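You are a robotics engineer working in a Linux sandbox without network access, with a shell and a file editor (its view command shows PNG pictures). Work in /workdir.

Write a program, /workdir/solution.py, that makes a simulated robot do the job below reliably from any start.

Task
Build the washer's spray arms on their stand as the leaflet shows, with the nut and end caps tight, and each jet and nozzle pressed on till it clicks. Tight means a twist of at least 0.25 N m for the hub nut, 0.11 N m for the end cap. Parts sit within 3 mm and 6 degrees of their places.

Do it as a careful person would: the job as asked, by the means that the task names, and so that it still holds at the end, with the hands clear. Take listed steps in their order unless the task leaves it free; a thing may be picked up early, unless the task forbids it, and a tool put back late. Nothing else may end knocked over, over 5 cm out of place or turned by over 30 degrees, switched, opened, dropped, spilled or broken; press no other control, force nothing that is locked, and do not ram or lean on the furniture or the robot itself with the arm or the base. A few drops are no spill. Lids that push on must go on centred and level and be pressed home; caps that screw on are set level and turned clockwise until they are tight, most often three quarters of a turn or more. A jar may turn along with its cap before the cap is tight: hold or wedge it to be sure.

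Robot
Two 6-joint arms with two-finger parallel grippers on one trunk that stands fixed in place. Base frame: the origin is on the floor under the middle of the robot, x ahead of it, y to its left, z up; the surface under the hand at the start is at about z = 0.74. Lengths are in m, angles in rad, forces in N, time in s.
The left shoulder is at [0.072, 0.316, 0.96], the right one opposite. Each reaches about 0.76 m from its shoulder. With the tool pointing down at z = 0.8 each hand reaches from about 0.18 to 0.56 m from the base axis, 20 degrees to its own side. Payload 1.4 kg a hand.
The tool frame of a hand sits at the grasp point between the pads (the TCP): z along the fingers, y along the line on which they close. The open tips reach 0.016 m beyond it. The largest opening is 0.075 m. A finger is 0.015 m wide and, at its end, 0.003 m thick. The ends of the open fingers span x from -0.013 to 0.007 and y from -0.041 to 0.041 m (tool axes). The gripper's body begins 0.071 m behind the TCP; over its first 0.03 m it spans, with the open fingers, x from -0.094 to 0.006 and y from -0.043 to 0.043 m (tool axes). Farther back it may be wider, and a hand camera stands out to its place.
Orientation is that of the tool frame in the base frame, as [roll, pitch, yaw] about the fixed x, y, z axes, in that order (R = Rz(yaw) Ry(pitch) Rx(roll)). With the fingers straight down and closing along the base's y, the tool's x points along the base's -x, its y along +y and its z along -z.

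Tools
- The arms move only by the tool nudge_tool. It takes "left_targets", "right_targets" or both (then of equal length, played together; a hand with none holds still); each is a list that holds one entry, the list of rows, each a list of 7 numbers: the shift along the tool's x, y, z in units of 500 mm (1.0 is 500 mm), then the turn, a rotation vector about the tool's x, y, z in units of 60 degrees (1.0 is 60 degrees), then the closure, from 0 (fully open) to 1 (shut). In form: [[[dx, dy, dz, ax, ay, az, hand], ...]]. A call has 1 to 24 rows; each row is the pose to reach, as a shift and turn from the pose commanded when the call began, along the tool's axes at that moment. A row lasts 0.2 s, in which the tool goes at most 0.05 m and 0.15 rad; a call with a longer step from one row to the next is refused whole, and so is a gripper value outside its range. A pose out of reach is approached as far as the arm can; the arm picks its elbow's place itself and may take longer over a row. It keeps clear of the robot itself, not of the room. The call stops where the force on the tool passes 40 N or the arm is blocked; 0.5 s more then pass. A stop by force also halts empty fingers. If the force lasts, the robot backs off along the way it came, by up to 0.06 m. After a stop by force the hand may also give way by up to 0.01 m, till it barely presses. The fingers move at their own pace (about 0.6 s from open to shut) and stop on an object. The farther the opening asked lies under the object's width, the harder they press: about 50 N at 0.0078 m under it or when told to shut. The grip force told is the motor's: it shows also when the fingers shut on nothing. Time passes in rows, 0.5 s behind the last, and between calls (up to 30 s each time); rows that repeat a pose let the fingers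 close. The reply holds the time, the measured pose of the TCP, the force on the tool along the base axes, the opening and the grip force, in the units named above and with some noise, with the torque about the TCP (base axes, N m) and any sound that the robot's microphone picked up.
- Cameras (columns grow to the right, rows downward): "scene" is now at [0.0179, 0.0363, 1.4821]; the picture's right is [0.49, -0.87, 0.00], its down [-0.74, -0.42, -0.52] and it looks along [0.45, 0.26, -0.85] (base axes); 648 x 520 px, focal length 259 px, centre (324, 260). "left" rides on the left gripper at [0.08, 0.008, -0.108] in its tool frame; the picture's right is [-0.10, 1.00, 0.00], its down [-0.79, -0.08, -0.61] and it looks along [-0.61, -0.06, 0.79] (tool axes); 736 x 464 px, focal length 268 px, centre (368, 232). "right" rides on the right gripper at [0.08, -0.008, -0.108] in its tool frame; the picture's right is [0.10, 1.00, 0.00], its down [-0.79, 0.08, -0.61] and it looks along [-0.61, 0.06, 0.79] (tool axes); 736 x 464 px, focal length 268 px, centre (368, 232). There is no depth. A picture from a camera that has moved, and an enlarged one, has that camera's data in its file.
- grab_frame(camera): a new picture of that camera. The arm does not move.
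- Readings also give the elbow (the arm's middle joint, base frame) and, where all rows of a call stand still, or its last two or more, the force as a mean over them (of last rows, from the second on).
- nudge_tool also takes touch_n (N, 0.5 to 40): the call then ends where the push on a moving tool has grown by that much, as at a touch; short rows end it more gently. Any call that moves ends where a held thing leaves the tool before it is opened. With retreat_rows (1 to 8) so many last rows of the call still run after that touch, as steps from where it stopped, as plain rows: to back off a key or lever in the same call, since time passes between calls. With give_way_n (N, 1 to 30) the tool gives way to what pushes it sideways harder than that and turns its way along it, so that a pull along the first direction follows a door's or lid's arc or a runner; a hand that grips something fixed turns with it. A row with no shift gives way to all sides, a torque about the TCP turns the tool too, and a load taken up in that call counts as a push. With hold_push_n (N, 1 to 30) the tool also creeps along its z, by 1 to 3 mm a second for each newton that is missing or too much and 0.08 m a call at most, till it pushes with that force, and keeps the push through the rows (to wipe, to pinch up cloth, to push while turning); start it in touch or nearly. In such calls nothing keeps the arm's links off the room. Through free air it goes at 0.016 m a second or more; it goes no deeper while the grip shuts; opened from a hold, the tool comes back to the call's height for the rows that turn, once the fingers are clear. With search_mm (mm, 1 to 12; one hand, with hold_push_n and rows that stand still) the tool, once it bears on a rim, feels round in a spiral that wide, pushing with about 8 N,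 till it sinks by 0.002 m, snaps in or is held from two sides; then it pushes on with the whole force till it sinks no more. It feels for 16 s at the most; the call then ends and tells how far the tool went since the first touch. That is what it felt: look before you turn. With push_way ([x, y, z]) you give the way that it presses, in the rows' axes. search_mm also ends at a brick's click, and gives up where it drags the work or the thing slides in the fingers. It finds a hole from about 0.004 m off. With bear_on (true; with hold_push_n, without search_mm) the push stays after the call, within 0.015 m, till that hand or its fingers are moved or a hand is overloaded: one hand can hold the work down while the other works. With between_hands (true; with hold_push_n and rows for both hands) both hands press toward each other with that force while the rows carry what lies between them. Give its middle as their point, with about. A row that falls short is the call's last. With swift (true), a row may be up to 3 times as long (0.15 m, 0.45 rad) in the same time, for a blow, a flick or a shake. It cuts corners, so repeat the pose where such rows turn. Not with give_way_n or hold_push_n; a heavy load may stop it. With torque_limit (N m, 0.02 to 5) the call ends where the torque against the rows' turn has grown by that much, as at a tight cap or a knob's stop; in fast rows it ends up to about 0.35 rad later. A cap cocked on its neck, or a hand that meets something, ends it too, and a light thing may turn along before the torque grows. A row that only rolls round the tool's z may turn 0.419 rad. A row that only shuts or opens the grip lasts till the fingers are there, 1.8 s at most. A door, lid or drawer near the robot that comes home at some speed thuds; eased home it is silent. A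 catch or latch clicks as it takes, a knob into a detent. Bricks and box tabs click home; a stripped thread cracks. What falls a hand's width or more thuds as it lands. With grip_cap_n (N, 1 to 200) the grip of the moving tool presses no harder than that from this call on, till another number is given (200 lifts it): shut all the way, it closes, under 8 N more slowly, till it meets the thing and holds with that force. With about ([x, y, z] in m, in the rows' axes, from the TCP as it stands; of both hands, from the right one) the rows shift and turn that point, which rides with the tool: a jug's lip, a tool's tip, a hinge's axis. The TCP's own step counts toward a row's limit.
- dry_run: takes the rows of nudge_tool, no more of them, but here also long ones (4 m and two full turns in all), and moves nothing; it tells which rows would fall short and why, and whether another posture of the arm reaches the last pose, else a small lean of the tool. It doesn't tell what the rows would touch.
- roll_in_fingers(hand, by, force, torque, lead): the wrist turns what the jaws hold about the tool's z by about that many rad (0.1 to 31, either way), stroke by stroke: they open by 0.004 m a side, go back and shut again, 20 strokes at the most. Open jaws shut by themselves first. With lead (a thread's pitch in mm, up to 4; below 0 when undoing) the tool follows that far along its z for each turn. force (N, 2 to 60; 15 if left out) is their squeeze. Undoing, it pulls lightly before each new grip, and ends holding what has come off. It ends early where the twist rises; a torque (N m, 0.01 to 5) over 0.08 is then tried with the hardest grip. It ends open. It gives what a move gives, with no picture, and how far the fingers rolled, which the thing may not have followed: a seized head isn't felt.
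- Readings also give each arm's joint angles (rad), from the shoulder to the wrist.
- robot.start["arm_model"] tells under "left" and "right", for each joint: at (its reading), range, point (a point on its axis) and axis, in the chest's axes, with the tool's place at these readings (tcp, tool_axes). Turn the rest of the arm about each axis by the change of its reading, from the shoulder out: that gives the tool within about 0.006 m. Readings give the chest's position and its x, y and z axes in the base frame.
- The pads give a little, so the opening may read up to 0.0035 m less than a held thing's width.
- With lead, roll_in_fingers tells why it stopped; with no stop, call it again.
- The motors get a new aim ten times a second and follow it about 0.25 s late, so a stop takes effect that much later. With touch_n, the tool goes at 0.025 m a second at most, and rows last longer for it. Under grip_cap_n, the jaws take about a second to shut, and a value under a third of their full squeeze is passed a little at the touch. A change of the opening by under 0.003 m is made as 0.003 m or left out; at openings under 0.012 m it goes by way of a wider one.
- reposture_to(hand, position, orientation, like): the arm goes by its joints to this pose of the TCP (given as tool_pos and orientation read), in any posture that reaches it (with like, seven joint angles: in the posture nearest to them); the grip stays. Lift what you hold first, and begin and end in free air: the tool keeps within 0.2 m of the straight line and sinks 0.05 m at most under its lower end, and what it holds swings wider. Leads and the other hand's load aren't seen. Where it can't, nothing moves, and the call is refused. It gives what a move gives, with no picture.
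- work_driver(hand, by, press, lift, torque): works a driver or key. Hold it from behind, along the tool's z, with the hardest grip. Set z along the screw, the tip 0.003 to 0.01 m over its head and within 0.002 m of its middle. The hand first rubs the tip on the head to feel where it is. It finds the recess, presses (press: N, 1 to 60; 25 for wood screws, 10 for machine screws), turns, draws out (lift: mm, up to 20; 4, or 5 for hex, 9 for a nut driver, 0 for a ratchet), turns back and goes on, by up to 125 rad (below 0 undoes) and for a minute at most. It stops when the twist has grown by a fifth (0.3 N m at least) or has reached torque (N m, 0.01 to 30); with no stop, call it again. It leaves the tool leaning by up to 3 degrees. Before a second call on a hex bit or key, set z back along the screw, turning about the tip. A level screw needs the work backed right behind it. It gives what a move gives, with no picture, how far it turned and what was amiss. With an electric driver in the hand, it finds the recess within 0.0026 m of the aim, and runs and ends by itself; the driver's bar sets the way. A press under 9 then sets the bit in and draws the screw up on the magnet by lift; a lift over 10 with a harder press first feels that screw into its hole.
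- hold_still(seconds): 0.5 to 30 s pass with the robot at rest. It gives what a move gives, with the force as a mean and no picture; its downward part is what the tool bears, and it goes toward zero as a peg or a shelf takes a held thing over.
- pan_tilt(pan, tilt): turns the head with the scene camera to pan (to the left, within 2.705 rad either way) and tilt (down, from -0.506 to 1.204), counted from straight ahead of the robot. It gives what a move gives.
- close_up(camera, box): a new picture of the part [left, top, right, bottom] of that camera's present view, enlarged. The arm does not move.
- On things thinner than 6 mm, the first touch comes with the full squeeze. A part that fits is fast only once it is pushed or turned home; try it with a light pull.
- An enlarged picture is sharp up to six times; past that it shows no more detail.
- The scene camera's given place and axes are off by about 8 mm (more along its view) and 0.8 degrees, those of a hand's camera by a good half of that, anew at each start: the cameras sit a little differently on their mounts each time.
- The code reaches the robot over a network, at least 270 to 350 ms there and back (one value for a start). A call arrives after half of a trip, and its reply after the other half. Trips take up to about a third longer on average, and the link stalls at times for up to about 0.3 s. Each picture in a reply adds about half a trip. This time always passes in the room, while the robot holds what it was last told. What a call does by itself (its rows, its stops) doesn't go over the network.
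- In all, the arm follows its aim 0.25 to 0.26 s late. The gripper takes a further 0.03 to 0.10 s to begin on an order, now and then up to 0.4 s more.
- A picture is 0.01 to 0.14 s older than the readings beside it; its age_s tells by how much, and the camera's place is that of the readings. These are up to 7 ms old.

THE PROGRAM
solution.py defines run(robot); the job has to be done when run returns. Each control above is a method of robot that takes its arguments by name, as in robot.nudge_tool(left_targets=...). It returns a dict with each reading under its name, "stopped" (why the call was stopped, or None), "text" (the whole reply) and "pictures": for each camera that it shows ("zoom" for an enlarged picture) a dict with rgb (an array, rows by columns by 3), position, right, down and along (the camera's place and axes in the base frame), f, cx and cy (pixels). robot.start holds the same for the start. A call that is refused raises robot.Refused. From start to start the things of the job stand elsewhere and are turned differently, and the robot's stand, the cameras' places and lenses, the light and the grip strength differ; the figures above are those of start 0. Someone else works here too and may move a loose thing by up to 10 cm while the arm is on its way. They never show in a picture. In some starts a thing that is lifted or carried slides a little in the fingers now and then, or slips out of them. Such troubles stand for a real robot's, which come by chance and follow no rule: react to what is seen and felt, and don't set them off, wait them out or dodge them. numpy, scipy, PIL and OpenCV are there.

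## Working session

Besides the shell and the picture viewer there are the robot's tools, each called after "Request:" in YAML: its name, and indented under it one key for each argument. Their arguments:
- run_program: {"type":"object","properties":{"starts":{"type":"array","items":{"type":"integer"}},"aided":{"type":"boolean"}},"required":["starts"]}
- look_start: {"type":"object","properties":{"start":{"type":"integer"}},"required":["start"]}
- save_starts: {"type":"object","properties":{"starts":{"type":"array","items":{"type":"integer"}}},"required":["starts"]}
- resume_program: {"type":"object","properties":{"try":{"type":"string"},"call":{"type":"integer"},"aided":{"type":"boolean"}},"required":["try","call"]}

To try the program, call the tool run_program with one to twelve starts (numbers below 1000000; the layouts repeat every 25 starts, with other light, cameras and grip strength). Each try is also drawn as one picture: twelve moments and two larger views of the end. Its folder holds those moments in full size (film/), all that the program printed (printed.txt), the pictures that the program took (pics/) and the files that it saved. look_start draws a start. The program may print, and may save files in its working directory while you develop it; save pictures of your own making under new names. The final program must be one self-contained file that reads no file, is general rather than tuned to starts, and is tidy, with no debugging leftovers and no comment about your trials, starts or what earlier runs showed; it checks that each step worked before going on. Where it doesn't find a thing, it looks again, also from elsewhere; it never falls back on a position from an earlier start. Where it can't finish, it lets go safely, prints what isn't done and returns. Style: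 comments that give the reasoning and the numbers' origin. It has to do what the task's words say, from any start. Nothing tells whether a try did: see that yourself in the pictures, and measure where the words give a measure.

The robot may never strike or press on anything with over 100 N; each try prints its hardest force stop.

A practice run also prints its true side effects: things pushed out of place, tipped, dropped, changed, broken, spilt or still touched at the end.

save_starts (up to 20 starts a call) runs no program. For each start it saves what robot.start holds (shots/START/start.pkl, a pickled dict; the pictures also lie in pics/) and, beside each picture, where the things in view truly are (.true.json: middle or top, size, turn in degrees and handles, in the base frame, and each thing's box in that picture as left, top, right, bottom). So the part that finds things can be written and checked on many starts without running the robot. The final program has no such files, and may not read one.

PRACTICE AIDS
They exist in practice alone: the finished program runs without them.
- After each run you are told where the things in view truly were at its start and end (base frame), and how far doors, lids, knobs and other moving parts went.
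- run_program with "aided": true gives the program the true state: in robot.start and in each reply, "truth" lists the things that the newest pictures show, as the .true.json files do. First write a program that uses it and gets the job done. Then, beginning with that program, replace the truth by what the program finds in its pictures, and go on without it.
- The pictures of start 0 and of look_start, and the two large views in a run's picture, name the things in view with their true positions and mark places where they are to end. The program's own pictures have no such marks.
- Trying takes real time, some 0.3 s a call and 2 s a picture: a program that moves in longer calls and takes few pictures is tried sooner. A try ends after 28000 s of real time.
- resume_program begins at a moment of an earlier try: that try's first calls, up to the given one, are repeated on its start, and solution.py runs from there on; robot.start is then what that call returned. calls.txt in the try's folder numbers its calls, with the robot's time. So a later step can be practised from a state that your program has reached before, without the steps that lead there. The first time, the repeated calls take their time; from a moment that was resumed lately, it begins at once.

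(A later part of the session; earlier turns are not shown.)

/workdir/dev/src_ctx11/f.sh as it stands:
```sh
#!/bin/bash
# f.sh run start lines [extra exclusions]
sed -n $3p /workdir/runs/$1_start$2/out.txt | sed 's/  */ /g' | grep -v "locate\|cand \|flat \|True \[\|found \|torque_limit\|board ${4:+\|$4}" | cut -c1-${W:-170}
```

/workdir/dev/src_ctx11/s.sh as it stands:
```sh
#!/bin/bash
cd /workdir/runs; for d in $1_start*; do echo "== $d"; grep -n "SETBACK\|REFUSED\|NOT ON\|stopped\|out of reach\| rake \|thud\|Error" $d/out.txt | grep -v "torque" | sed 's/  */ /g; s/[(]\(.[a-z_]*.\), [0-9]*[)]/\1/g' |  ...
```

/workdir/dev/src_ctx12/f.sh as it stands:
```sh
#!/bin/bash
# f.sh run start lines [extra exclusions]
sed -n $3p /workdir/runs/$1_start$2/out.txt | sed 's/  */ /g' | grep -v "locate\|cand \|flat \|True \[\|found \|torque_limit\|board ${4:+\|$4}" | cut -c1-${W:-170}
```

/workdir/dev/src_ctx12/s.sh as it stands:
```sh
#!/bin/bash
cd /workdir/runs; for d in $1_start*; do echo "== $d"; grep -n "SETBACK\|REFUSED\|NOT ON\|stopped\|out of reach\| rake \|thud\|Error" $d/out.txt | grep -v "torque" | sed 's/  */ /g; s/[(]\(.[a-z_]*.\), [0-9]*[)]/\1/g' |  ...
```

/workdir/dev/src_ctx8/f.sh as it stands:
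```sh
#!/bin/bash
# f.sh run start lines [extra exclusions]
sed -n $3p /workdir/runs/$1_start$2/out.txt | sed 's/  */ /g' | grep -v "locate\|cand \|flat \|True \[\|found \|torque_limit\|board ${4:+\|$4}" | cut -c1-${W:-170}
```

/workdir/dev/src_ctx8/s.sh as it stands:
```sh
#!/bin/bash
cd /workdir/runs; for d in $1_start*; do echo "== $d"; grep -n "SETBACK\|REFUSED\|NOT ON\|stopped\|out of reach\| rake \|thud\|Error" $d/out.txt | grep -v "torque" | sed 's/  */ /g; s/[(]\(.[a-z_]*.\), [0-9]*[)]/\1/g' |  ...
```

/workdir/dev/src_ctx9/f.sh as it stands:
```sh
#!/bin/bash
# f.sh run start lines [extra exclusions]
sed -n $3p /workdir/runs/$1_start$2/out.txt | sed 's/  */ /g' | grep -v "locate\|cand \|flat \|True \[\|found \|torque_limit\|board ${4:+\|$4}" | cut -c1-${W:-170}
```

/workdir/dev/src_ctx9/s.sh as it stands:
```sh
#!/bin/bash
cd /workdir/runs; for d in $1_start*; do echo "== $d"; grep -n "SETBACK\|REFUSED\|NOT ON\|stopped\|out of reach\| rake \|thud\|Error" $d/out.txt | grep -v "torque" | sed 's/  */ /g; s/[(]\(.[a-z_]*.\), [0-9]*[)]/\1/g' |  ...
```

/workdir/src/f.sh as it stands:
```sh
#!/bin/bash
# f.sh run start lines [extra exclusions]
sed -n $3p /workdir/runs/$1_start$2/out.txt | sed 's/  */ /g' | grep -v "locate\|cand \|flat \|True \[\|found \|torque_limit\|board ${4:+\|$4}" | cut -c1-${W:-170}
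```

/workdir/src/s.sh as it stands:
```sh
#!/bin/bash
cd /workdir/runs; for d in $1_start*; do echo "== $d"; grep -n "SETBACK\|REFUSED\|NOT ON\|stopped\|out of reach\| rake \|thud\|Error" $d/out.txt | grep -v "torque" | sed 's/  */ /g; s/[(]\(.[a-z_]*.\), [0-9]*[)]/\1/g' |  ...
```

```bash
cd /workdir/src; cat i_hands.py
```

```text
from h_bench import *
# ---------------------------------------------------------------- taking and laying down

HOVER = 0.055
PARK = np.array([0, -0.5, 1.3, 0.8, 0, 0])      # folded over the shoulder, where it hides least from the head


def fold(arm, relief):
    travel(arm, arm.true_pose(PARK, 0), relief, rest=0)
    arm.parked = True


def park(arm, bench):
    if not arm.parked:
        fold(arm, bench.relief())


def wake(arm, bench):
    """Only one arm is over the table at a time."""
    park(arm.other, bench)
    if arm.parked:
        arm.restate()       # a stop of the other arm resets this one's command, too
        arm.parked = False


def go(arm, goal, bench, rest=3):
    wake(arm, bench)
    travel(arm, goal, bench.relief(), rest)


def go_to_any(arm, goals, bench):
    """Goes to the first of these poses to which there is a way. Gives whether there was one."""
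    for goal in goals[:4]:
        with contextlib.suppress(NoWay):
            go(arm, goal, bench)
            return True
    return False


def span_of(kind, reach):
    return min(2 * (kind.radius + reach) + kind.height, 0.4)


def refit_surroundings(view, bench, part):
    """The fingers pass within millimetres of boards and neighbours, so those are measured in the
    same picture as the part."""
    for i, T in enumerate(bench.boards):
        if np.all(np.abs(apply(inv(T), part.middle)[:2]) < (0.175 + 0.05, 0.11 + 0.05)):
            prior = stiffness(np.eye(3), [0.004, 0.004, 0.002], [0.002, 0.002, 0.01])
            behind = view.behind(view.hiders + [(p.kind.shape, p.T) for p in bench.loose()])
            seen, share, _ = refine([behind], BOARD, T, T, prior, np.array([8, 6, 4, 2.5, 1.5]) * MM, DARK, 1500)
            say('      board', i, round(share, 2), mmdeg(diff(seen, T)))  #DBG
            if share > 0.6:
                bench.boards[i] = level(seen)
    for other in bench.loose():
        if other is not part and other.kind.round and norm(other.middle - part.middle) < 0.04 + other.kind.radius + part.kind.width / 2:
            rating, T = locate(view, other.kind, other.middle, flat(lowest(other.kind, other.T)), 0.008, [other.T[:3, :3]])
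            if rating > other.kind.convincing:
                other.T = shift(other.T, (middle(other.kind, T) - other.middle) * [1, 1, 0])


def inspect(arms, bench, part):
    """Finds how a part lies, from close by; if need be from a second side."""
    kind, relief = part.kind, bench.relief()
    arm = min(arms, key=lambda arm: norm(part.middle - shoulder(arm.side)))
    places = viewpoints(arm, part.middle + kind.height / 2 * UP, relief, 0.19 if kind.round else 0.24)
    others = [P for P in places if angle_between(P[:3, 0], places[0][:3, 0]) > 0.7] or places
    for place, reach in zip(places[:1] + others[:1], (0.016, 0.035)):
        go(arm, place, bench)
        view = arm.look(part.middle, max(0.13, span_of(kind, reach + 0.005)), bench.assembly())
        refit_surroundings(view, bench, part)
        view.hiders += bench.edges()
        ground = bench.ground(kind)
        rating, T = locate(view, kind, part.middle, ground, reach, attitudes(kind, part.T[:3, :3]))
        say('   inspect', kind.name, round(rating, 2), mmdeg(middle(kind, T) - part.middle), T[:3, 2], 'ground', round(lowest(kind, T), 4))  #DBG
        show(view, [(kind.shape, T)] + [(BOARD + r + p, B) for r, p, B in zip(RESTS, PEGS, bench.boards)], 'inspect %s %.2f' % (kind.name, rating), count=kind.edge_count * 3); keep(view, 'inspect', kind=kind, pose=T)  #DBG
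        if rating > kind.convincing + kind.lookalike / 2:
            part.T = squared(kind, T, ground)
            return
    bench.letdowns.append((kind, part.middle))
    raise Trouble('the %s is not where it was' % kind.name)


def fit_grip(view, kind, T, expected, trust):
    """The pose of a part in the fingers at T, its rating and the share of its edges that are met.
    The pads centre and square it, but it may lie anywhere along them, and may swivel. An outline
    alone may pass a swivel off as a change of distance, so a poor fit is tried from other starts,
    and has to beat the expected pose by `trust`."""
    X = middle(kind, expected)
    search = Search(view.patch(X, min(kind.radius, 0.12) + 0.022, np.clip(kind.radius / 28, 0.3 * MM, MM)), kind.tint)

    def fit(start, guess, prior, reaches, bonus):
        seen, share, _ = refine([view], kind.shape, start, guess, prior, np.array(reaches) * MM, kind.tint, 2 * kind.edge_count)
        rating = search.map(kind.shape, seen, 0, kind.edge_count)[0, 0]
        return share + rating + bonus, seen, rating, share

    fits = [fit(expected, expected, stiffness(np.eye(3), 0.0001, 0.002), [0.5, 0.35], trust)]
    prior = stiffness(T[:3, :3], [0.004, 0.002, 0.004], [0.03, 0.1, 0.03])
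    for swivel, farther in itertools.product((0, -1, 1, -2, 2, -3, 3), (0, -0.003, 0.003)):
        guess = pose(rotm(swivel * (10 if kind.round else 2) * DEG * T[:3, 1]), X) @ shift(expected, -X)
        start = search.best(kind.shape, shift(guess, farther * unit(X - view.eye)), 0.008)[1]
        fits.append(fit(start, guess, prior, [2, 1.3, 0.8, 0.5, 0.35], -0.02 * abs(swivel) - 5 * abs(farther)))
        if fits[-1][3] > (0.88 if kind.round else 0.65):
            break
    return max(fits, key=first)[1:]


def see_grip(arm, trust=0.15):
    """Measures how the part sits between the fingers. Once that is known it seldom changes, while
    the light does; a part that has truly slid fits its old pose worse by 0.4 or more."""
    part, T = arm.held, arm.T
    kind, expected = part.kind, T @ part.grip
    view = arm.look(middle(kind, expected), span_of(kind, 0.012))
    seen, rating, share = fit_grip(view, kind, T, expected, trust)
    say('   grip', kind.name, round(rating, 2), round(share, 2), 'change', mmdeg(diff(inv(T) @ seen, part.grip)), 'middle', mmdeg(middle(kind, inv(T) @ seen)), 'width', arm.width)  #DBG
    show(view, [(kind.shape, seen)], 'grip %s %.2f' % (kind.name, rating), count=kind.edge_count * 3); keep(view, 'grip', kind=kind, pose=seen, tool=T, width=arm.width)  #DBG
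    if arm.width < kind.width - 0.005 or rating < kind.convincing - 0.15 and share < 0.5:
        raise Trouble('the %s is no longer in the fingers' % kind.name)
    part.grip = inv(T) @ seen


def approach(arm, bench, part, goal):
    """Hovers over the part for a last look. Gives the goal, moved along with the part."""
    kind, ground = part.kind, flat(lowest(part.kind, part.T))
    go(arm, backed(arm, goal, HOVER), bench)
    view = arm.look(part.middle, span_of(kind, 0.022), bench.assembly() + bench.edges())
    rating, T = locate(view, kind, part.middle, ground, 0.018, [part.T[:3, :3]])
    say('   hover', kind.name, round(rating, 2), mmdeg(diff(T, part.T)))  #DBG
    show(view, [(kind.shape, T)], 'hover %s %.2f' % (kind.name, rating), count=kind.edge_count * 3); keep(view, 'hover', kind=kind, pose=T)  #DBG
    if kind.round and not kind.reversible and rating < kind.convincing + 0.1:
        other = locate(view, kind, part.middle, ground, 0.018, attitudes(kind, None))
        say('   other way round', round(other[0], 2))  #DBG
        if other[0] > max(rating + 0.1, kind.convincing) and angle_between(other[1][:3, 2], T[:3, 2]) > 20 * DEG:
            part.T = squared(kind, other[1], ground)
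            raise NoWay('the %s lies otherwise than it seemed' % kind.name)
    if rating < kind.convincing - 0.1:
        raise Trouble('the %s has been moved' % kind.name)
    # The size in the picture tells the height only to 2 mm, and a grip too high is worse than one too low.
    X = middle(kind, T)
    T = shift(T, view.on_level(view.project(X), min(X[2], (X[2] + part.middle[2]) / 2)) - X)
    goal = shift(goal, middle(kind, T) - part.middle) if kind.round else T @ inv(part.T) @ goal
    part.T = T
    return within_reach(arm, goal, 0.003)


def pick(arm, bench, part, stance, slack=0.002):
    """Takes the part; the fingers may stay `slack` wider than it is."""
    kind, (goal, roomy) = part.kind, stance
    arm.jaws(opening(kind, roomy))
    goal = approach(arm, bench, part, goal)
    arm.line(backed(arm, goal, 0.03), backed(arm, goal, 0.006 * (1 - abs(goal[2, 1]))))
    arm.poise(goal, TIP, 1.3 * MM, kind.round and abs(part.T[2, 2]) > 0.9, -0.002)
    high = arm.dip(goal, TIP)
    grip = inv(arm.T) @ part.T
    if high < 0.007:
        arm.jaws(0)
    say('   shut', arm.width, arm.reply[arm.hand + '_finger_force'], mmdeg(diff(arm.T, goal)))  #DBG
    if high >= 0.007 or not -0.004 < arm.width - kind.width < slack:
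        arm.jaws(opening(kind, roomy))
        arm.line(backed(arm, arm.T, HOVER))
        bench.letdowns.append((kind, part.middle))
        raise Trouble('the fingers missed the %s' % kind.name)
    part.grip, part.perched, arm.held = shift(grip, [0, -middle(kind, grip)[1], 0]), False, part
    arm.line(raised(arm, arm.T, 0.04), rest=3)


def let_go(arm, roomy, rise=0.04):
    part = arm.held
    part.T = arm.T @ part.grip
    arm.jaws(max(opening(part.kind, roomy), min(arm.width + 0.01, OPEN)))
    arm.held = part.grip = None
    arm.line(backed(arm, arm.T, rise), rest=1)


def off_table(arm, T):
    """Poses raised as far as it takes to keep the fingertips from digging into the table."""
    low = apply(T, finger_points(arm.width, arm.width)[0])[..., 2].min(-1, keepdims=True)
    return shift(T, np.maximum(TABLE - 2 * MM - low, 0) * UP)


def lay(arm, goal, X, roomy):
    """Lets the held part down on the table at X, with the hand turned as in `goal`."""
    part = arm.held
    # Aiming 1.5 mm too low costs under a newton, and spares the part a fall.
    down = resting(part.kind, (goal @ part.grip)[:3, :3], X, flat(TABLE - 1.5 * MM))
    goal = within_reach(arm, off_table(arm, down @ inv(part.grip)), 0.02)
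    arm.line(raised(arm, goal, 0.02), raised(arm, goal, 0.008))
    arm.dip(goal, TIP)
    say('   put', mmdeg(diff(arm.T, goal)))  #DBG
    let_go(arm, roomy)


def put(arm, bench, stance, T):
    part, (goal, roomy) = arm.held, stance
    go(arm, raised(arm, goal, 0.04), bench)
    see_grip(arm)
    lay(arm, goal, middle(part.kind, T), roomy)
    part.T = resting(part.kind, T[:3, :3], part.middle, flat(TABLE))


def set_down(arm, bench):
    """Lays the held part on a free spot, leaning as it does now, or else with the hand upright."""
    part = arm.held
    part.T = arm.T @ part.grip
    leans = (part.T[:3, :3], pointing(0) @ part.grip[:3, :3])
    poses = np.reshape(places_for(bench, part, [rz(a) @ R for R in leans for a in np.arange(0, 360, 20) * DEG]), (-1, 4, 4))
    goals = off_table(arm, poses @ inv(part.grip))
    cost = effort(arm, shift(goals, 0.004 * UP), bench.relief(), arm.width, opening(part.kind, True))
    cost += 3 * norm(goals[:, :3, 3] - arm.T[:3, 3]) + 20 * norm(poses[:, 2, :3] - part.T[2, :3])
    if not np.isfinite(cost).any():
        raise Trouble('found no place to lay the %s down' % part.kind.name)
    best = cost.argmin()
    go(arm, raised(arm, goals[best], 0.04), bench)
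    lay(arm, goals[best], middle(part.kind, poses[best]), True)


def lower_and_open(arm, bench):
    """The last resort: lets the held part down on whatever is under it."""
    skin = apply(arm.T @ arm.held.grip, arm.held.kind.skin)
    with contextlib.suppress(Trouble):
        arm.dip(shift(arm.T, -max(bench.relief().gap(skin, 0), 0) * UP), TIP)
    let_go(arm, True)


def hand_poses(arm, X, rolls):
    """Poses with the fingertips at X, from all the sides and slants that may come into question."""
    heading, tilt, roll = (a.ravel() for a in np.meshgrid(np.arange(-90, 91, 7.5), np.arange(-10, 73, 2), rolls))
    R = pointing(heading_of(X - shoulder(arm.side)) + heading * DEG, tilt * DEG) @ rz(roll * DEG)
    return pose(R, X - R @ TIP)


def snatch(arms, bench, part):
    """Takes a part by any grip that holds, such as end to end, and lays it down nearer.
    Gives whether there was such a grip."""
    kind, relief, options = part.kind, bench.relief(part), []
    diagonal = np.hypot(kind.width, kind.height)
    for arm, depth, high in itertools.product(arms, (6, 3), (2, 5, 8)):
        # Fingertips that end at the middle would squirt the part out; their lower corners have to get down to it.
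        P = hand_poses(arm, part.middle + high * MM * UP, [-15, 0, 15]) @ pose(p=[0, 0, depth * MM])
        corners = apply(P, [TIP])[:, 0, 2] - 7 * MM * np.abs(P[:, 2, 0]) + kind.width / 2 * np.abs(P[:, 2, 1])
        askew = np.sin(2 * angle_between(P[:, :3, 1], part.T[:3, 2])) ** 2
        cost = effort(arm, P, relief, kind.width, opening(kind, True)) + 2 * askew + np.abs(P[:, 2, 0]) - depth / 2 + high / 4
        cost[corners > part.middle[2] + 1.5 * MM] = np.inf
        options.append((cost.min(), arm, P[cost.argmin()]))
    cost, arm, goal = min(options, key=first)
    say('   snatch', round(cost, 1), arm.hand, 'tilt', round(angle_between(goal[:3, 2], -UP) / DEG), 'askew', round(angle_between(goal[:3, 1], part.T[:3, 2]) / DEG), goal[2, 1].round(2), mmdeg(apply(goal, TIP) - part.middle))  #DBG
    if np.isfinite(cost):
        pick(arm, bench, part, (goal, True), diagonal + 0.002 - kind.width)
        set_down(arm, bench)
    return np.isfinite(cost)


def rake(arms, bench, part):
    """Draws a part some centimetres nearer, or away from its neighbours, with the shut fingers
    on the far edge of its top. On its side the hand reaches 3 cm farther than it can grip."""
    kind, relief, options = part.kind, bench.relief(part), []
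    rim = apply(part.T, kind.points)
    for arm, angle in itertools.product(arms, np.arange(-180, 180, 22.5) * DEG):
        way = rz(angle) @ unit((shoulder(arm.side) - part.middle) * [1, 1, 0])
        path = part.middle + np.arange(1, 11)[:, None] * 0.005 * way
        clear = relief.height(path[:, None] + circle(kind.width / 2 / MM, 0, n=8), 0).max(1) < rim[:, 2].min() + 0.003
        length = 0.005 * np.argmin(np.r_[clear & bench.on_table(path, 0.05), False])
        X = np.r_[(part.middle - way * kind.width * 0.6)[:2], rim[:, 2].max()]
        P = hand_poses(arm, X, [-90, 0, 90])
        P = shift(P, (X[2] - apply(P, finger_points(0, 0)[0])[..., 2].min(1))[:, None] * UP)
        cost = sum(effort(arm, shift(P, d - 0.004 * UP), relief, 0, 0, upright=False) for d in (0, length * way))
        cost += 2 * P[:, :3, 2] @ way + 2 * angle ** 2 + 100 * (0.05 - length)
        if length > 0.015:
            options.append((cost.min(), arm, P[cost.argmin()], length * way))
    cost, arm, goal, stroke = min(options, key=first, default=(np.inf, None, None, None))
    if not np.isfinite(cost):
        raise Trouble('no hand can get at the %s' % kind.name)
    say('   rake', round(cost, 1), arm.hand, mmdeg(stroke), 'tilt', round(angle_between(goal[:3, 2], -UP) / DEG), goal[:3, 0])  #DBG
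    arm.jaws(0)
    goal = approach(arm, bench, part, goal)
    arm.line(raised(arm, goal, 0.025), raised(arm, goal, 0.006))
    arm.settle(goal, TIP, 2 * MM)
    arm.line(shift(goal, -0.004 * UP), shift(goal, stroke - 0.005 * UP), step=0.005)
    say('   raked', mmdeg(diff(arm.T, goal)))  #DBG
    arm.line(raised(arm, arm.T, 0.04))
    part.T = shift(part.T, 0.4 * stroke)       # it slips from under the fingers at some point


def drag_stand(arm, bench, grip, way):
    """Slides the stand along the table by its post."""
    arm.jaws(0.05)
    go(arm, raised(arm, bench.stand.T @ grip, 0.1), bench)
    T = see_stand(arm, bench)
    goal = T @ grip
    arm.line(raised(arm, goal, 0.06), goal)
    arm.settle(goal, TIP, 2 * MM)
    arm.jaws(0)
    say('   post', arm.width, mmdeg(diff(arm.T, goal)))  #DBG
    if arm.width > 0.012:
        grip = inv(T) @ arm.T
        # The first steps only bend the soft joints, till they pull with the 20 N that it takes.
        path = steps(T, shift(way[-1], (T[2, 3] - TABLE) * UP), 0.02, 0.07)
        for P in path[:1] + path + path[-1:]:
            arm.strain(P @ grip)
            say('   dragged', mmdeg(diff(arm.T, P @ grip)), arm.reply[arm.hand + '_force'], arm.width)  #DBG
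        arm.relax()
        bench.stand.T = level(arm.T @ inv(grip))
    arm.jaws(0.05)
    arm.line(raised(arm, arm.T, 0.1), rest=3)
    bench.stand.T = level(see_stand(arm, bench))


def see_stand(arm, bench):
    view = arm.look(bench.stand.T[:3, 3] + 0.03 * UP, 0.26, bench.assembly(bench.stand))
    seen = sight_stand(view, bench.stand.T, 0.025, 31 * DEG)
    show(view, [(STAND.shape, seen[0] if seen else bench.stand.T)], 'stand', count=1500)  #DBG
    if not seen:
        raise Trouble('the stand is not where it was')
    return seen[0]
```

```bash
cd /workdir/src; cat l_job.py; cat q_run.py y_run.py
```

```text
from k_survey import *
# ---------------------------------------------------------------- the job

class Job:
    def __init__(self, robot):
        self.robot, self.bench, self.done = robot, None, 0
        self.arms = [Arm(robot, hand) for hand in SIDES]
        self.arms[0].other, self.arms[1].other = self.arms[::-1]
        self.head, self.dice, self.setbacks = Head(robot, self.arms), np.random.default_rng(0), 0

    @property
    def troubles(self):
        """What may end a step early. A fit to a poor picture can break down with a ValueError."""
        return Trouble, self.robot.Refused, ValueError

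    def persist(self, step, *arguments, tries=7):
        """Takes a step; after a setback it frees the hands, looks again and starts the step anew."""
        for self.setbacks in range(tries):
            try:
                if self.setbacks:
                    self.recover()
                return step(*arguments)
            except self.troubles as trouble:
                print('Setback:', trouble)
                say('SETBACK', trouble, [(f.name, f.lineno) for f in traceback.extract_tb(trouble.__traceback__)][1:]); checkpoint(self, 'setback')  #DBG
        raise Trouble('too many setbacks')

    def free_hands(self, release=set_down):
        for arm in self.arms:
            if not arm.parked:
                arm.restate()
                if arm.held and arm.width > arm.held.kind.width - 0.005:
                    release(arm, self.bench)
                if arm.held:
                    self.bench.parts.remove(arm.held)
                    arm.held = None
                if arm.closure > 0.97:
                    arm.jaws(arm.width + 0.016)

    def recover(self):
        self.free_hands()
        if self.bench:
            survey(self.head, self.bench, 0.03 * (self.setbacks - 1))

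    def look_round(self):
        # Nothing on the table that the arms start over is taller than the stand's 0.125 m.
        for arm in self.arms:
            fold(arm, Relief(np.full(CELLS, TABLE + 0.125, np.float32), []))
        self.bench = first_look(self.head)

    def calibrate(self, arm):
        bench = self.bench
        wake(arm, bench)
        calibrate(arm, bench.stand.T, bench.relief(), self.dice)
        park(arm, bench)
        views = [self.head.view(), self.head.view(apply(bench.stand.T, oblong(200, 200, 0)))]
        if see_stand_from_afar(self.head, bench, views) > 0.008:
            raise Trouble('the stand was moved while the %s arm took its bearings' % arm.hand)

    def whim(self, arm, poses):
        return self.dice.uniform(0, 1.5 * min(self.setbacks, 2), len(poses))

    def get_at(self, part):
        """Does something about a part that allows none of the usual grips."""
        arms, bench = self.arms, self.bench
        if part.kind.round and snatch(arms, bench, part):
            return
        other = blocker(arms, bench, part)
        say('   blocker', other and other.kind.name)  #DBG
        if other:
            self.fetch(other, None)
        elif part.kind.round:
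            rake(arms, bench, part)
        else:
            raise Trouble('no hand can get at the %s' % part.kind.name)

    def fetch(self, part, seat):
        """Lays the part down and takes it anew as often as it needs to be turned over, handed
        over or drawn nearer. Gives the arm that holds it and its stance at the seat; without
        a seat, it leaves the part on a free spot."""
        arms, bench = self.arms, self.bench
        known = part.perched
        for _ in range(10):
            if not known:
                inspect(arms, bench, part)
            way, known = next_move(arms, bench, part, seat, self.whim), False
            try:
                if way is None:
                    self.get_at(part)
                    continue
                arm, take, give, T = way
                pick(arm, bench, part, take)
            except NoWay:
                if any(arm.held for arm in arms):
                    raise
                # The last look found it farther off, or turned; the way is planned anew from that look.
                known = True
                continue
            see_grip(arm, 0)
            if T is None:
                return arm, give
            put(arm, bench, give, T)
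            if seat is None:
                return
        raise Trouble('the %s does not come to lie right' % part.kind.name)

    def place_stand(self):
        """Slides the stand to where the hands can work on it, after clearing its way."""
        arms, bench = self.arms, self.bench
        search(arms, bench)
        for drags_left in (2, 1, 0):
            arm, grip, way = plan_stand(arms, bench) if drags_left and not handy(bench) else (None, None, bench.stand.T[None])
            bench.reserved = [(STAND.shape[:1], T) for T in way]
            bench.reserved += [(s.kind.shape, bench.place_of(s, way[-1])) for s in bench.seats if not s.kind.round]
            for part in bench.loose():
                if in_the_way(part, way):
                    self.fetch(part, None)
            if arm is None:
                return
            drag_stand(arm, bench, grip, way)

    def look_at(self, seat):
        """A part that has slipped from the fingers may have fallen on to its seat."""
        arms, bench = self.arms, self.bench
        part = Part(seat.kind, bench.place_of(seat))
        arm = min(arms, key=lambda arm: norm(part.middle - shoulder(arm.side)))
        if go_to_any(arm, viewpoints(arm, part.middle + seat.depth * UP, bench.relief(), 0.19), bench):
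            part.T, off = see_mounted(arm, bench, seat, None, 0.6)
            if part.T is not None:
                bench.parts.append(part)
                part.perched = seat.kind in (JET, NOZZLE) or off[2] > seat.catch + 0.004
                if not part.perched:
                    part.seat, seat.part = seat, part

    def fill(self, seat):
        arms, bench, kind = self.arms, self.bench, seat.kind
        if seat.part is None and self.setbacks and kind in bench.missing():
            self.look_at(seat)
        if seat.part is None:
            if not bench.loose(kind):
                search(arms, bench)
            if not bench.loose(kind):
                raise Trouble('found no %s' % kind.name)
            X = bench.place_of(seat)[:3, 3]
            part = min(bench.loose(kind), key=lambda p: norm(p.middle - X) - p.perched + self.dice.uniform(0, 0.3 * self.setbacks))
            arm, stance = self.fetch(part, seat)
            carrier = mount(arm, bench, seat, stance, self.dice)
            if not seat.catch:
                check(arm, bench, seat, carrier, 0.004 + 0.001 * self.setbacks)
        if kind in (NUT, CAP):
            tighten(arms, bench, seat)

    def work(self):
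        for seat in self.bench.seats[self.done:]:
            say('---- seat', self.done, seat.kind.name)  #DBG
            self.persist(self.fill, seat)
            self.done += 1
            checkpoint(self, seat.kind.name)  #DBG

    def prepare(self):
        self.persist(self.look_round, tries=2)
        for arm in self.arms:
            self.persist(self.calibrate, arm, tries=3)
        checkpoint(self, 'calibrated')  #DBG
        self.persist(self.place_stand)
        checkpoint(self, 'placed')  #DBG

    def withdraw(self):
        """Leaves the hands empty and clear of the work."""
        for tries_left in (2, 1, 0):
            try:
                self.free_hands(set_down if tries_left else lower_and_open)
                for arm in self.arms if self.bench else ():
                    park(arm, self.bench)
                return
            except self.troubles as trouble:
                print('Could not withdraw:', trouble)
from l_job import *


def run(robot):
    job = Job(robot)
    try:
        job.prepare()
        job.work()
        print('The spray arms are built: nut and caps tight, all jets and nozzles clicked home.')
    except Trouble as trouble:
        print('Gave up (%s). Not done: %s.' % (trouble, ', '.join(seat.kind.name for seat in leaflet()[job.done:])))
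    job.withdraw()
from l_job import *
RESUME=None;AGAIN=False
def run(robot):
    robot=Spy(robot);job=None
    try:
        if RESUME:
            job=thaw(RESUME,robot)
            for a in job.arms: a.believe(a.errors)
            for a in job.arms: a.take(robot.start) if 'left_tool_pos' in robot.start else 0
            if AGAIN: job.recover()
        else: job=Job(robot);job.prepare()
        job.work()
        print('done')
    except Trouble as e: print('Not done:',e,job.done)
    except Exception: say(traceback.format_exc());print(traceback.format_exc()[-600:])
    try: job.withdraw()
    except Exception: say(traceback.format_exc());print(traceback.format_exc()[-300:])
    say('end',STATE);dump()
```

```bash
cd /workdir/src; W=220 ./s.sh 041; wc -l /workdir/runs/041_start42/out.txt
```

```text
== 041_start30
307:SETBACK no hand can get at the rinse arm [fill, fetch, get_at]
399:SETBACK the fingers missed the rinse arm [fill, fetch, pick]
687: NOT ON 0
697: NOT ON 1
708: NOT ON 2
709:SETBACK the end cap does not go on [fill, mount]
== 041_start32
== 041_start34
213: [107 nudge_tool 281s] {} [stopped in row 9 (right hand): the held thing left the tool; the commanded pose is now the measured one]
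214:SETBACK the right arm was stopped on its way [place_stand, fetch, put, go, travel, follow]
518: [320 nudge_tool 658s] {} [stopped in row 7 (left hand): the held thing left the tool; the commanded pose is now the measured one]
519:SETBACK the left arm was stopped on its way [fill, mount, line_up, go, travel, follow]
595: [348 nudge_tool 711s] {} [stopped in row 7 (left hand): the held thing left the tool; the commanded pose is now the measured one]
596:SETBACK the left arm was stopped on its way [fill, mount, line_up, go, travel, follow]
1080: NOT ON 0
== 041_start35
== 041_start36
210:SETBACK the bearing ring has been moved [fill, fetch, pick, approach]
782: NOT ON 0
== 041_start37
381: NOT ON 0
== 041_start38
372: NOT ON 0
800: NOT ON 0
853: rake -0.7 right [-44.6 22.7 0. ] tilt 62 [ 0.5664 0.8241 -0. ]
858:SETBACK the nozzle has been moved [fill, fetch, get_at, rake, approach]
874: rake 6.4 right [-35.7 -35. 0. ] tilt 66 [ 0.6079 0.794 -0. ]
884: rake 1.9 right [-50. 2.1 0. ] tilt 64 [-0.1683 -0.9857 -0. ]
894: rake 0.7 right [-50. 2.1 0. ] tilt 60 [-0.1684 -0.9857 -0. ]
904: rake 0.3 right [-49.9 2.2 0. ] tilt 60 [-0.1704 -0.9854 -0. ]
914: rake -0.1 right [-49.9 2.5 0. ] tilt 60 [-0.3019 -0.9533 -0. ]
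== 041_start40
426: NOT ON 0
490: [430 nudge_tool 861s] {} ["left hand out of reach, approached as far as the arm can: row 1 (row 1: the arm cant take that pose from this posture; short by 0.0 m and 0.052 rad)"]
623: [649 nudge_tool 1395s] {} ["left hand out of reach, approached as far as the arm can: row 1 (row 1: the arm cant take that pose from this posture; short by 0.0 m and 0.052 rad)"]
== 041_start41
263:SETBACK the spacer has been moved [fill, fetch, pick, approach]
== 041_start42
336:SETBACK the rinse arm has been moved [fill, fetch, pick, approach]
427:SETBACK the fingers missed the rinse arm [fill, fetch, pick]
529:SETBACK the rinse arm has been moved [fill, fetch, pick, approach]
620:SETBACK the rinse arm is not where it was [fill, fetch, inspect]
764:SETBACK the rinse arm is not where it was [fill, fetch, inspect]
891:SETBACK no hand can get at the rinse arm [fill, fetch, get_at]
1029:SETBACK no hand can get at the rinse arm [fill, fetch, get_at]
== 041_start43
197: [90 nudge_tool 240s] {} [stopped in row 3 (left hand): the held thing left the tool; the commanded pose is now the measured one]
198:SETBACK the left arm was stopped under its load [place_stand, drag_stand, strain]
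432:SETBACK the fingers missed the rinse arm [fill, fetch, pick]
526:SETBACK the fingers missed the rinse arm [fill, fetch, pick]
621:SETBACK the fingers missed the rinse arm [fill, fetch, pick]
1084: NOT ON 0
1188: NOT ON 0
== 041_start44
1032 /workdir/runs/041_start42/out.txt
```

```bash
cd /workdir/src; W=200 ./f.sh 041 42 '300,345'; echo ...; W=200 ./f.sh 041 42 '405,435'; echo ...;  W=200 ./f.sh 041 42 '505,535'; echo ...; W=200 ./f.sh 041 42 '605,625'
```

```text
 inspect spacer 0.98 [-1.4 0.1 -1.5] [-0.0068 0.0025 1. ] ground 0.7383
 plan spacer 3.6 left tilts [10, 10] roomy 1 1 to None
 hover spacer 0.97 [-1.5 -0.1 -2.1 -0.4 -0.6 0. ]
 settle [ 2.5 -1.7 0. -0.8 -0.7 0. ] [ 0. 0. -0.75 0. 0. 0.54]
 settle [ 1.5 -1.3 0. -0.7 -0.5 0. ] [ 0. 0. -0.5 0. 0. 0. ]
 settled [ 0.1 -0.1 0. -0.5 -0.3 0. ] high 10.5
 dip 10.5 -> [ 1.1 -1. 4.5] [-3.7, 3.4, 2.9]
 dip 4.5 -> [-1.3 1.4 -3.3] [-5.6, 5.2, 1.6]
 shut 0.045 53.3 [-1. 1.1 -3.8 0.8 0.7 -0.6]
 grip spacer 0.84 0.67 change [-0.1 0.1 -0.8 0.1 1. 0. ] middle [-3. 0.1 7.9] width 0.045
 guide [0.64] [0.8] [-0.4 -0.6 -0.5 -0.1 0. 0. ] sd [0.2 0.1 0.3 0.3 0.2 0. ]
 post 0.92 [0.1 0.5 0.2 0.1 0.1 0.1]
 grip spacer 0.76 0.69 change [ 0.5 0.2 0.3 -0.1 0.6 0.1] middle [-2.5 0.2 8.3] width 0.0447
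 settle [ 2. -1.2 0. -0.5 -1.2 0. ] [ 0. 0. 0. 0. -0.43 -3.68]
 settled [ 0.4 0.3 0. -0.2 -0.8 0. ] high 8.2
 guide [0.67] [0.79] [ 0.3 -0.4 0.2 0.1 -0. -0.1] sd [0.2 0.1 0.3 0.3 0.2 0. ]
 post 0.94 [ 0. 0.4 0.3 -0. -0. 0. ]
 settle [ 0.7 -0.1 0. -0.2 -0.8 0. ] [ 0. 0. 0. 0. 0. -0.54]
 settled [ 0.3 0.4 0. -0.1 -0.8 0. ] high 8.3
 dip 17.3 -> [-1.5 0.3 -0.1] [-2.5, 0.2, 1.9]
 entered [-1.5 0.3 21.9] [-2.5, 0.2, 1.9] 0.0447
 lowered [0.7 0.7 0.4] [0.4, 0.6, 2.9] 0.0447
 guide [0.64] [0.75] [-0.2 -0.8 -0.7 0. 0.1 0. ] sd [0.2 0.1 0.3 0.3 0.2 0. ]
 post 0.9 [ 0.4 0.5 0.2 -0.1 -0. 0. ]
 mounted spacer 0.92 0.7 [-0.4 0.6 -0.4 -0.3 -0.1 -0. ] [0.91 0.9 0.9 0.92 0.89 0.83 0.76 0.63 0.52 0.52 0.5 0.47 0.45 0.38 0.32 0.31 0.31]
=== checkpoint spacer call 234 t 506
---- seat 3 rinse arm
 inspect rinse arm 0.44 [ 2.7 -1.4 0.9] [ 0.1552 -0.2799 0.9474] ground 0.7513
 plan rinse arm 7.4 right tilts [30, 25] roomy 1 1 to (array([ 0.26, -0.1 , 0.74]), array([0., 0., 1.]))
 hover rinse arm 0.26 [-0.4 -4.6 -0.9 -0.4 -0. -0.1]
SETBACK the rinse arm has been moved [('fill', 2496), ('fetch', 2442), ('pick', 1642), ('approach', 1629)]
=== checkpoint setback call 241 t 523
 truth [('arm stand', [0.384, 0.158, 0.802], 0), ('bearing ring', [0.384, 0.159, 0.784], 0), ('wash arm', [0.384, 0.158, 0.804], 0), ('arm spacer', [0.384, 0.159, 0.818], 180), ('rinse arm', [0.535, -
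...
 inspect rinse arm 0.44 [ 2.9 -1.7 1. ] [ 0.1354 -0.2506 0.9586] ground 0.7513
 plan rinse arm 8.8 right tilts [34, 25] roomy 1 1 to (array([ 0.26, -0.1 , 0.74]), array([0., 0., 1.]))
 hover rinse arm 0.3 [ 0.6 -5.7 0.2 -0.2 -0.3 0.6]
 settled [-0.3 1.1 0. 0.1 -0.3 0. ] high 5.9
 dip 5.9 -> [ 1.6 -0.5 3.2] [-1.5, -0.7, 2.6]
 dip 3.2 -> [-0.2 -0.9 -0.9] [-1.4, -0.4, 2.6]
 shut 0.0066 53.0 [ 4.3 0.8 0.7 0.3 -0.5 -0.2]
SETBACK the fingers missed the rinse arm [('fill', 2496), ('fetch', 2442), ('pick', 1654)]
=== checkpoint setback call 262 t 566
 truth [('arm stand', [0.384, 0.158, 0.802], 0), ('bearing ring', [0.384, 0.159, 0.784], 0), ('wash arm', [0.384, 0.158, 0.804], 0), ('arm spacer', [0.384, 0.159, 0.818], 180), ('rinse arm', [0.531, -
...
 inspect rinse arm 0.4 [ 4.5 -1.7 -0.1] [ 0.1553 -0.2322 0.9602] ground 0.7516
 plan rinse arm 7.7 right tilts [29, 25] roomy 1 1 to (array([ 0.26, -0.1 , 0.74]), array([0., 0., 1.]))
 hover rinse arm 0.35 [-0.6 -0.6 -1. -0.1 -0.5 0.6]
 settle [-0.1 2.6 0. 0.2 -0.4 0.1] [ 0. 0. -0.34 0. -0.81 0. ]
 settled [ 0. 0.1 0. -0.5 -0.5 -0.2] high 6.0
 dip 6.0 -> [1.8 0.5 5.5] [-4.4, -1.6, 2.2]
 dip 5.5 -> [-0.9 -0.4 -2. ] [-8.7, -2.5, 2.9]
 shut 0.045 53.1 [-0.7 -0.5 -2.2 0.5 0.8 0.2]
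 grip rinse arm 0.25 0.49 change [ 2.7 0.6 1. -0.2 -0.1 0.4] middle [ 2. 0.6 13.4] width 0.0444
 grip rinse arm 0.27 0.45 change [ 0. -0. 0. -0. -0. -0.] middle [ 2. 0.6 13.4] width 0.0441
 dip 8.0 -> [-3.8 -4.4 5.4] [-1.4, -2.4, 10.0]
 dip 5.4 -> [-3.2 -4. 1.9] [-2.6, -3.0, 10.8]
 put [-3. -3.8 2. -0.8 0.9 -0.2]
 inspect rinse arm 0.65 [ 0.7 6.6 -2.6] [ 0.0067 -0.0036 1. ] ground 0.7369
 plan rinse arm 5.6 left tilts [10, 10] roomy 1 1 to None
 hover rinse arm 0.06 [ -5.3 -11.4 -0.3 0.1 -0.2 0.2]
SETBACK the rinse arm has been moved [('fill', 2496), ('fetch', 2442), ('pick', 1642), ('approach', 1629)]
=== checkpoint setback call 299 t 645
 truth [('arm stand', [0.384, 0.158, 0.802], 0), ('bearing ring', [0.384, 0.159, 0.784], 0), ('wash arm', [0.384, 0.158, 0.804], 0), ('arm spacer', [0.384, 0.159, 0.818], 180), ('rinse arm', [0.162, -
...
 inspect rinse arm 0.17 [17.8 0. -7.3] [ 0.0873 -0.6643 0.7424] ground 0.7405
 inspect rinse arm 0.21 [35.4 0.1 -6.5] [ 0.1679 -0.7686 0.6172] ground 0.7391
SETBACK the rinse arm is not where it was [('fill', 2496), ('fetch', 2435), ('inspect', 1573)]
=== checkpoint setback call 313 t 681
 truth [('arm stand', [0.384, 0.158, 0.802], 0), ('bearing ring', [0.384, 0.159, 0.784], 0), ('wash arm', [0.384, 0.158, 0.804], 0), ('arm spacer', [0.384, 0.159, 0.818], 180), ('rinse arm', [0.162, -
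```

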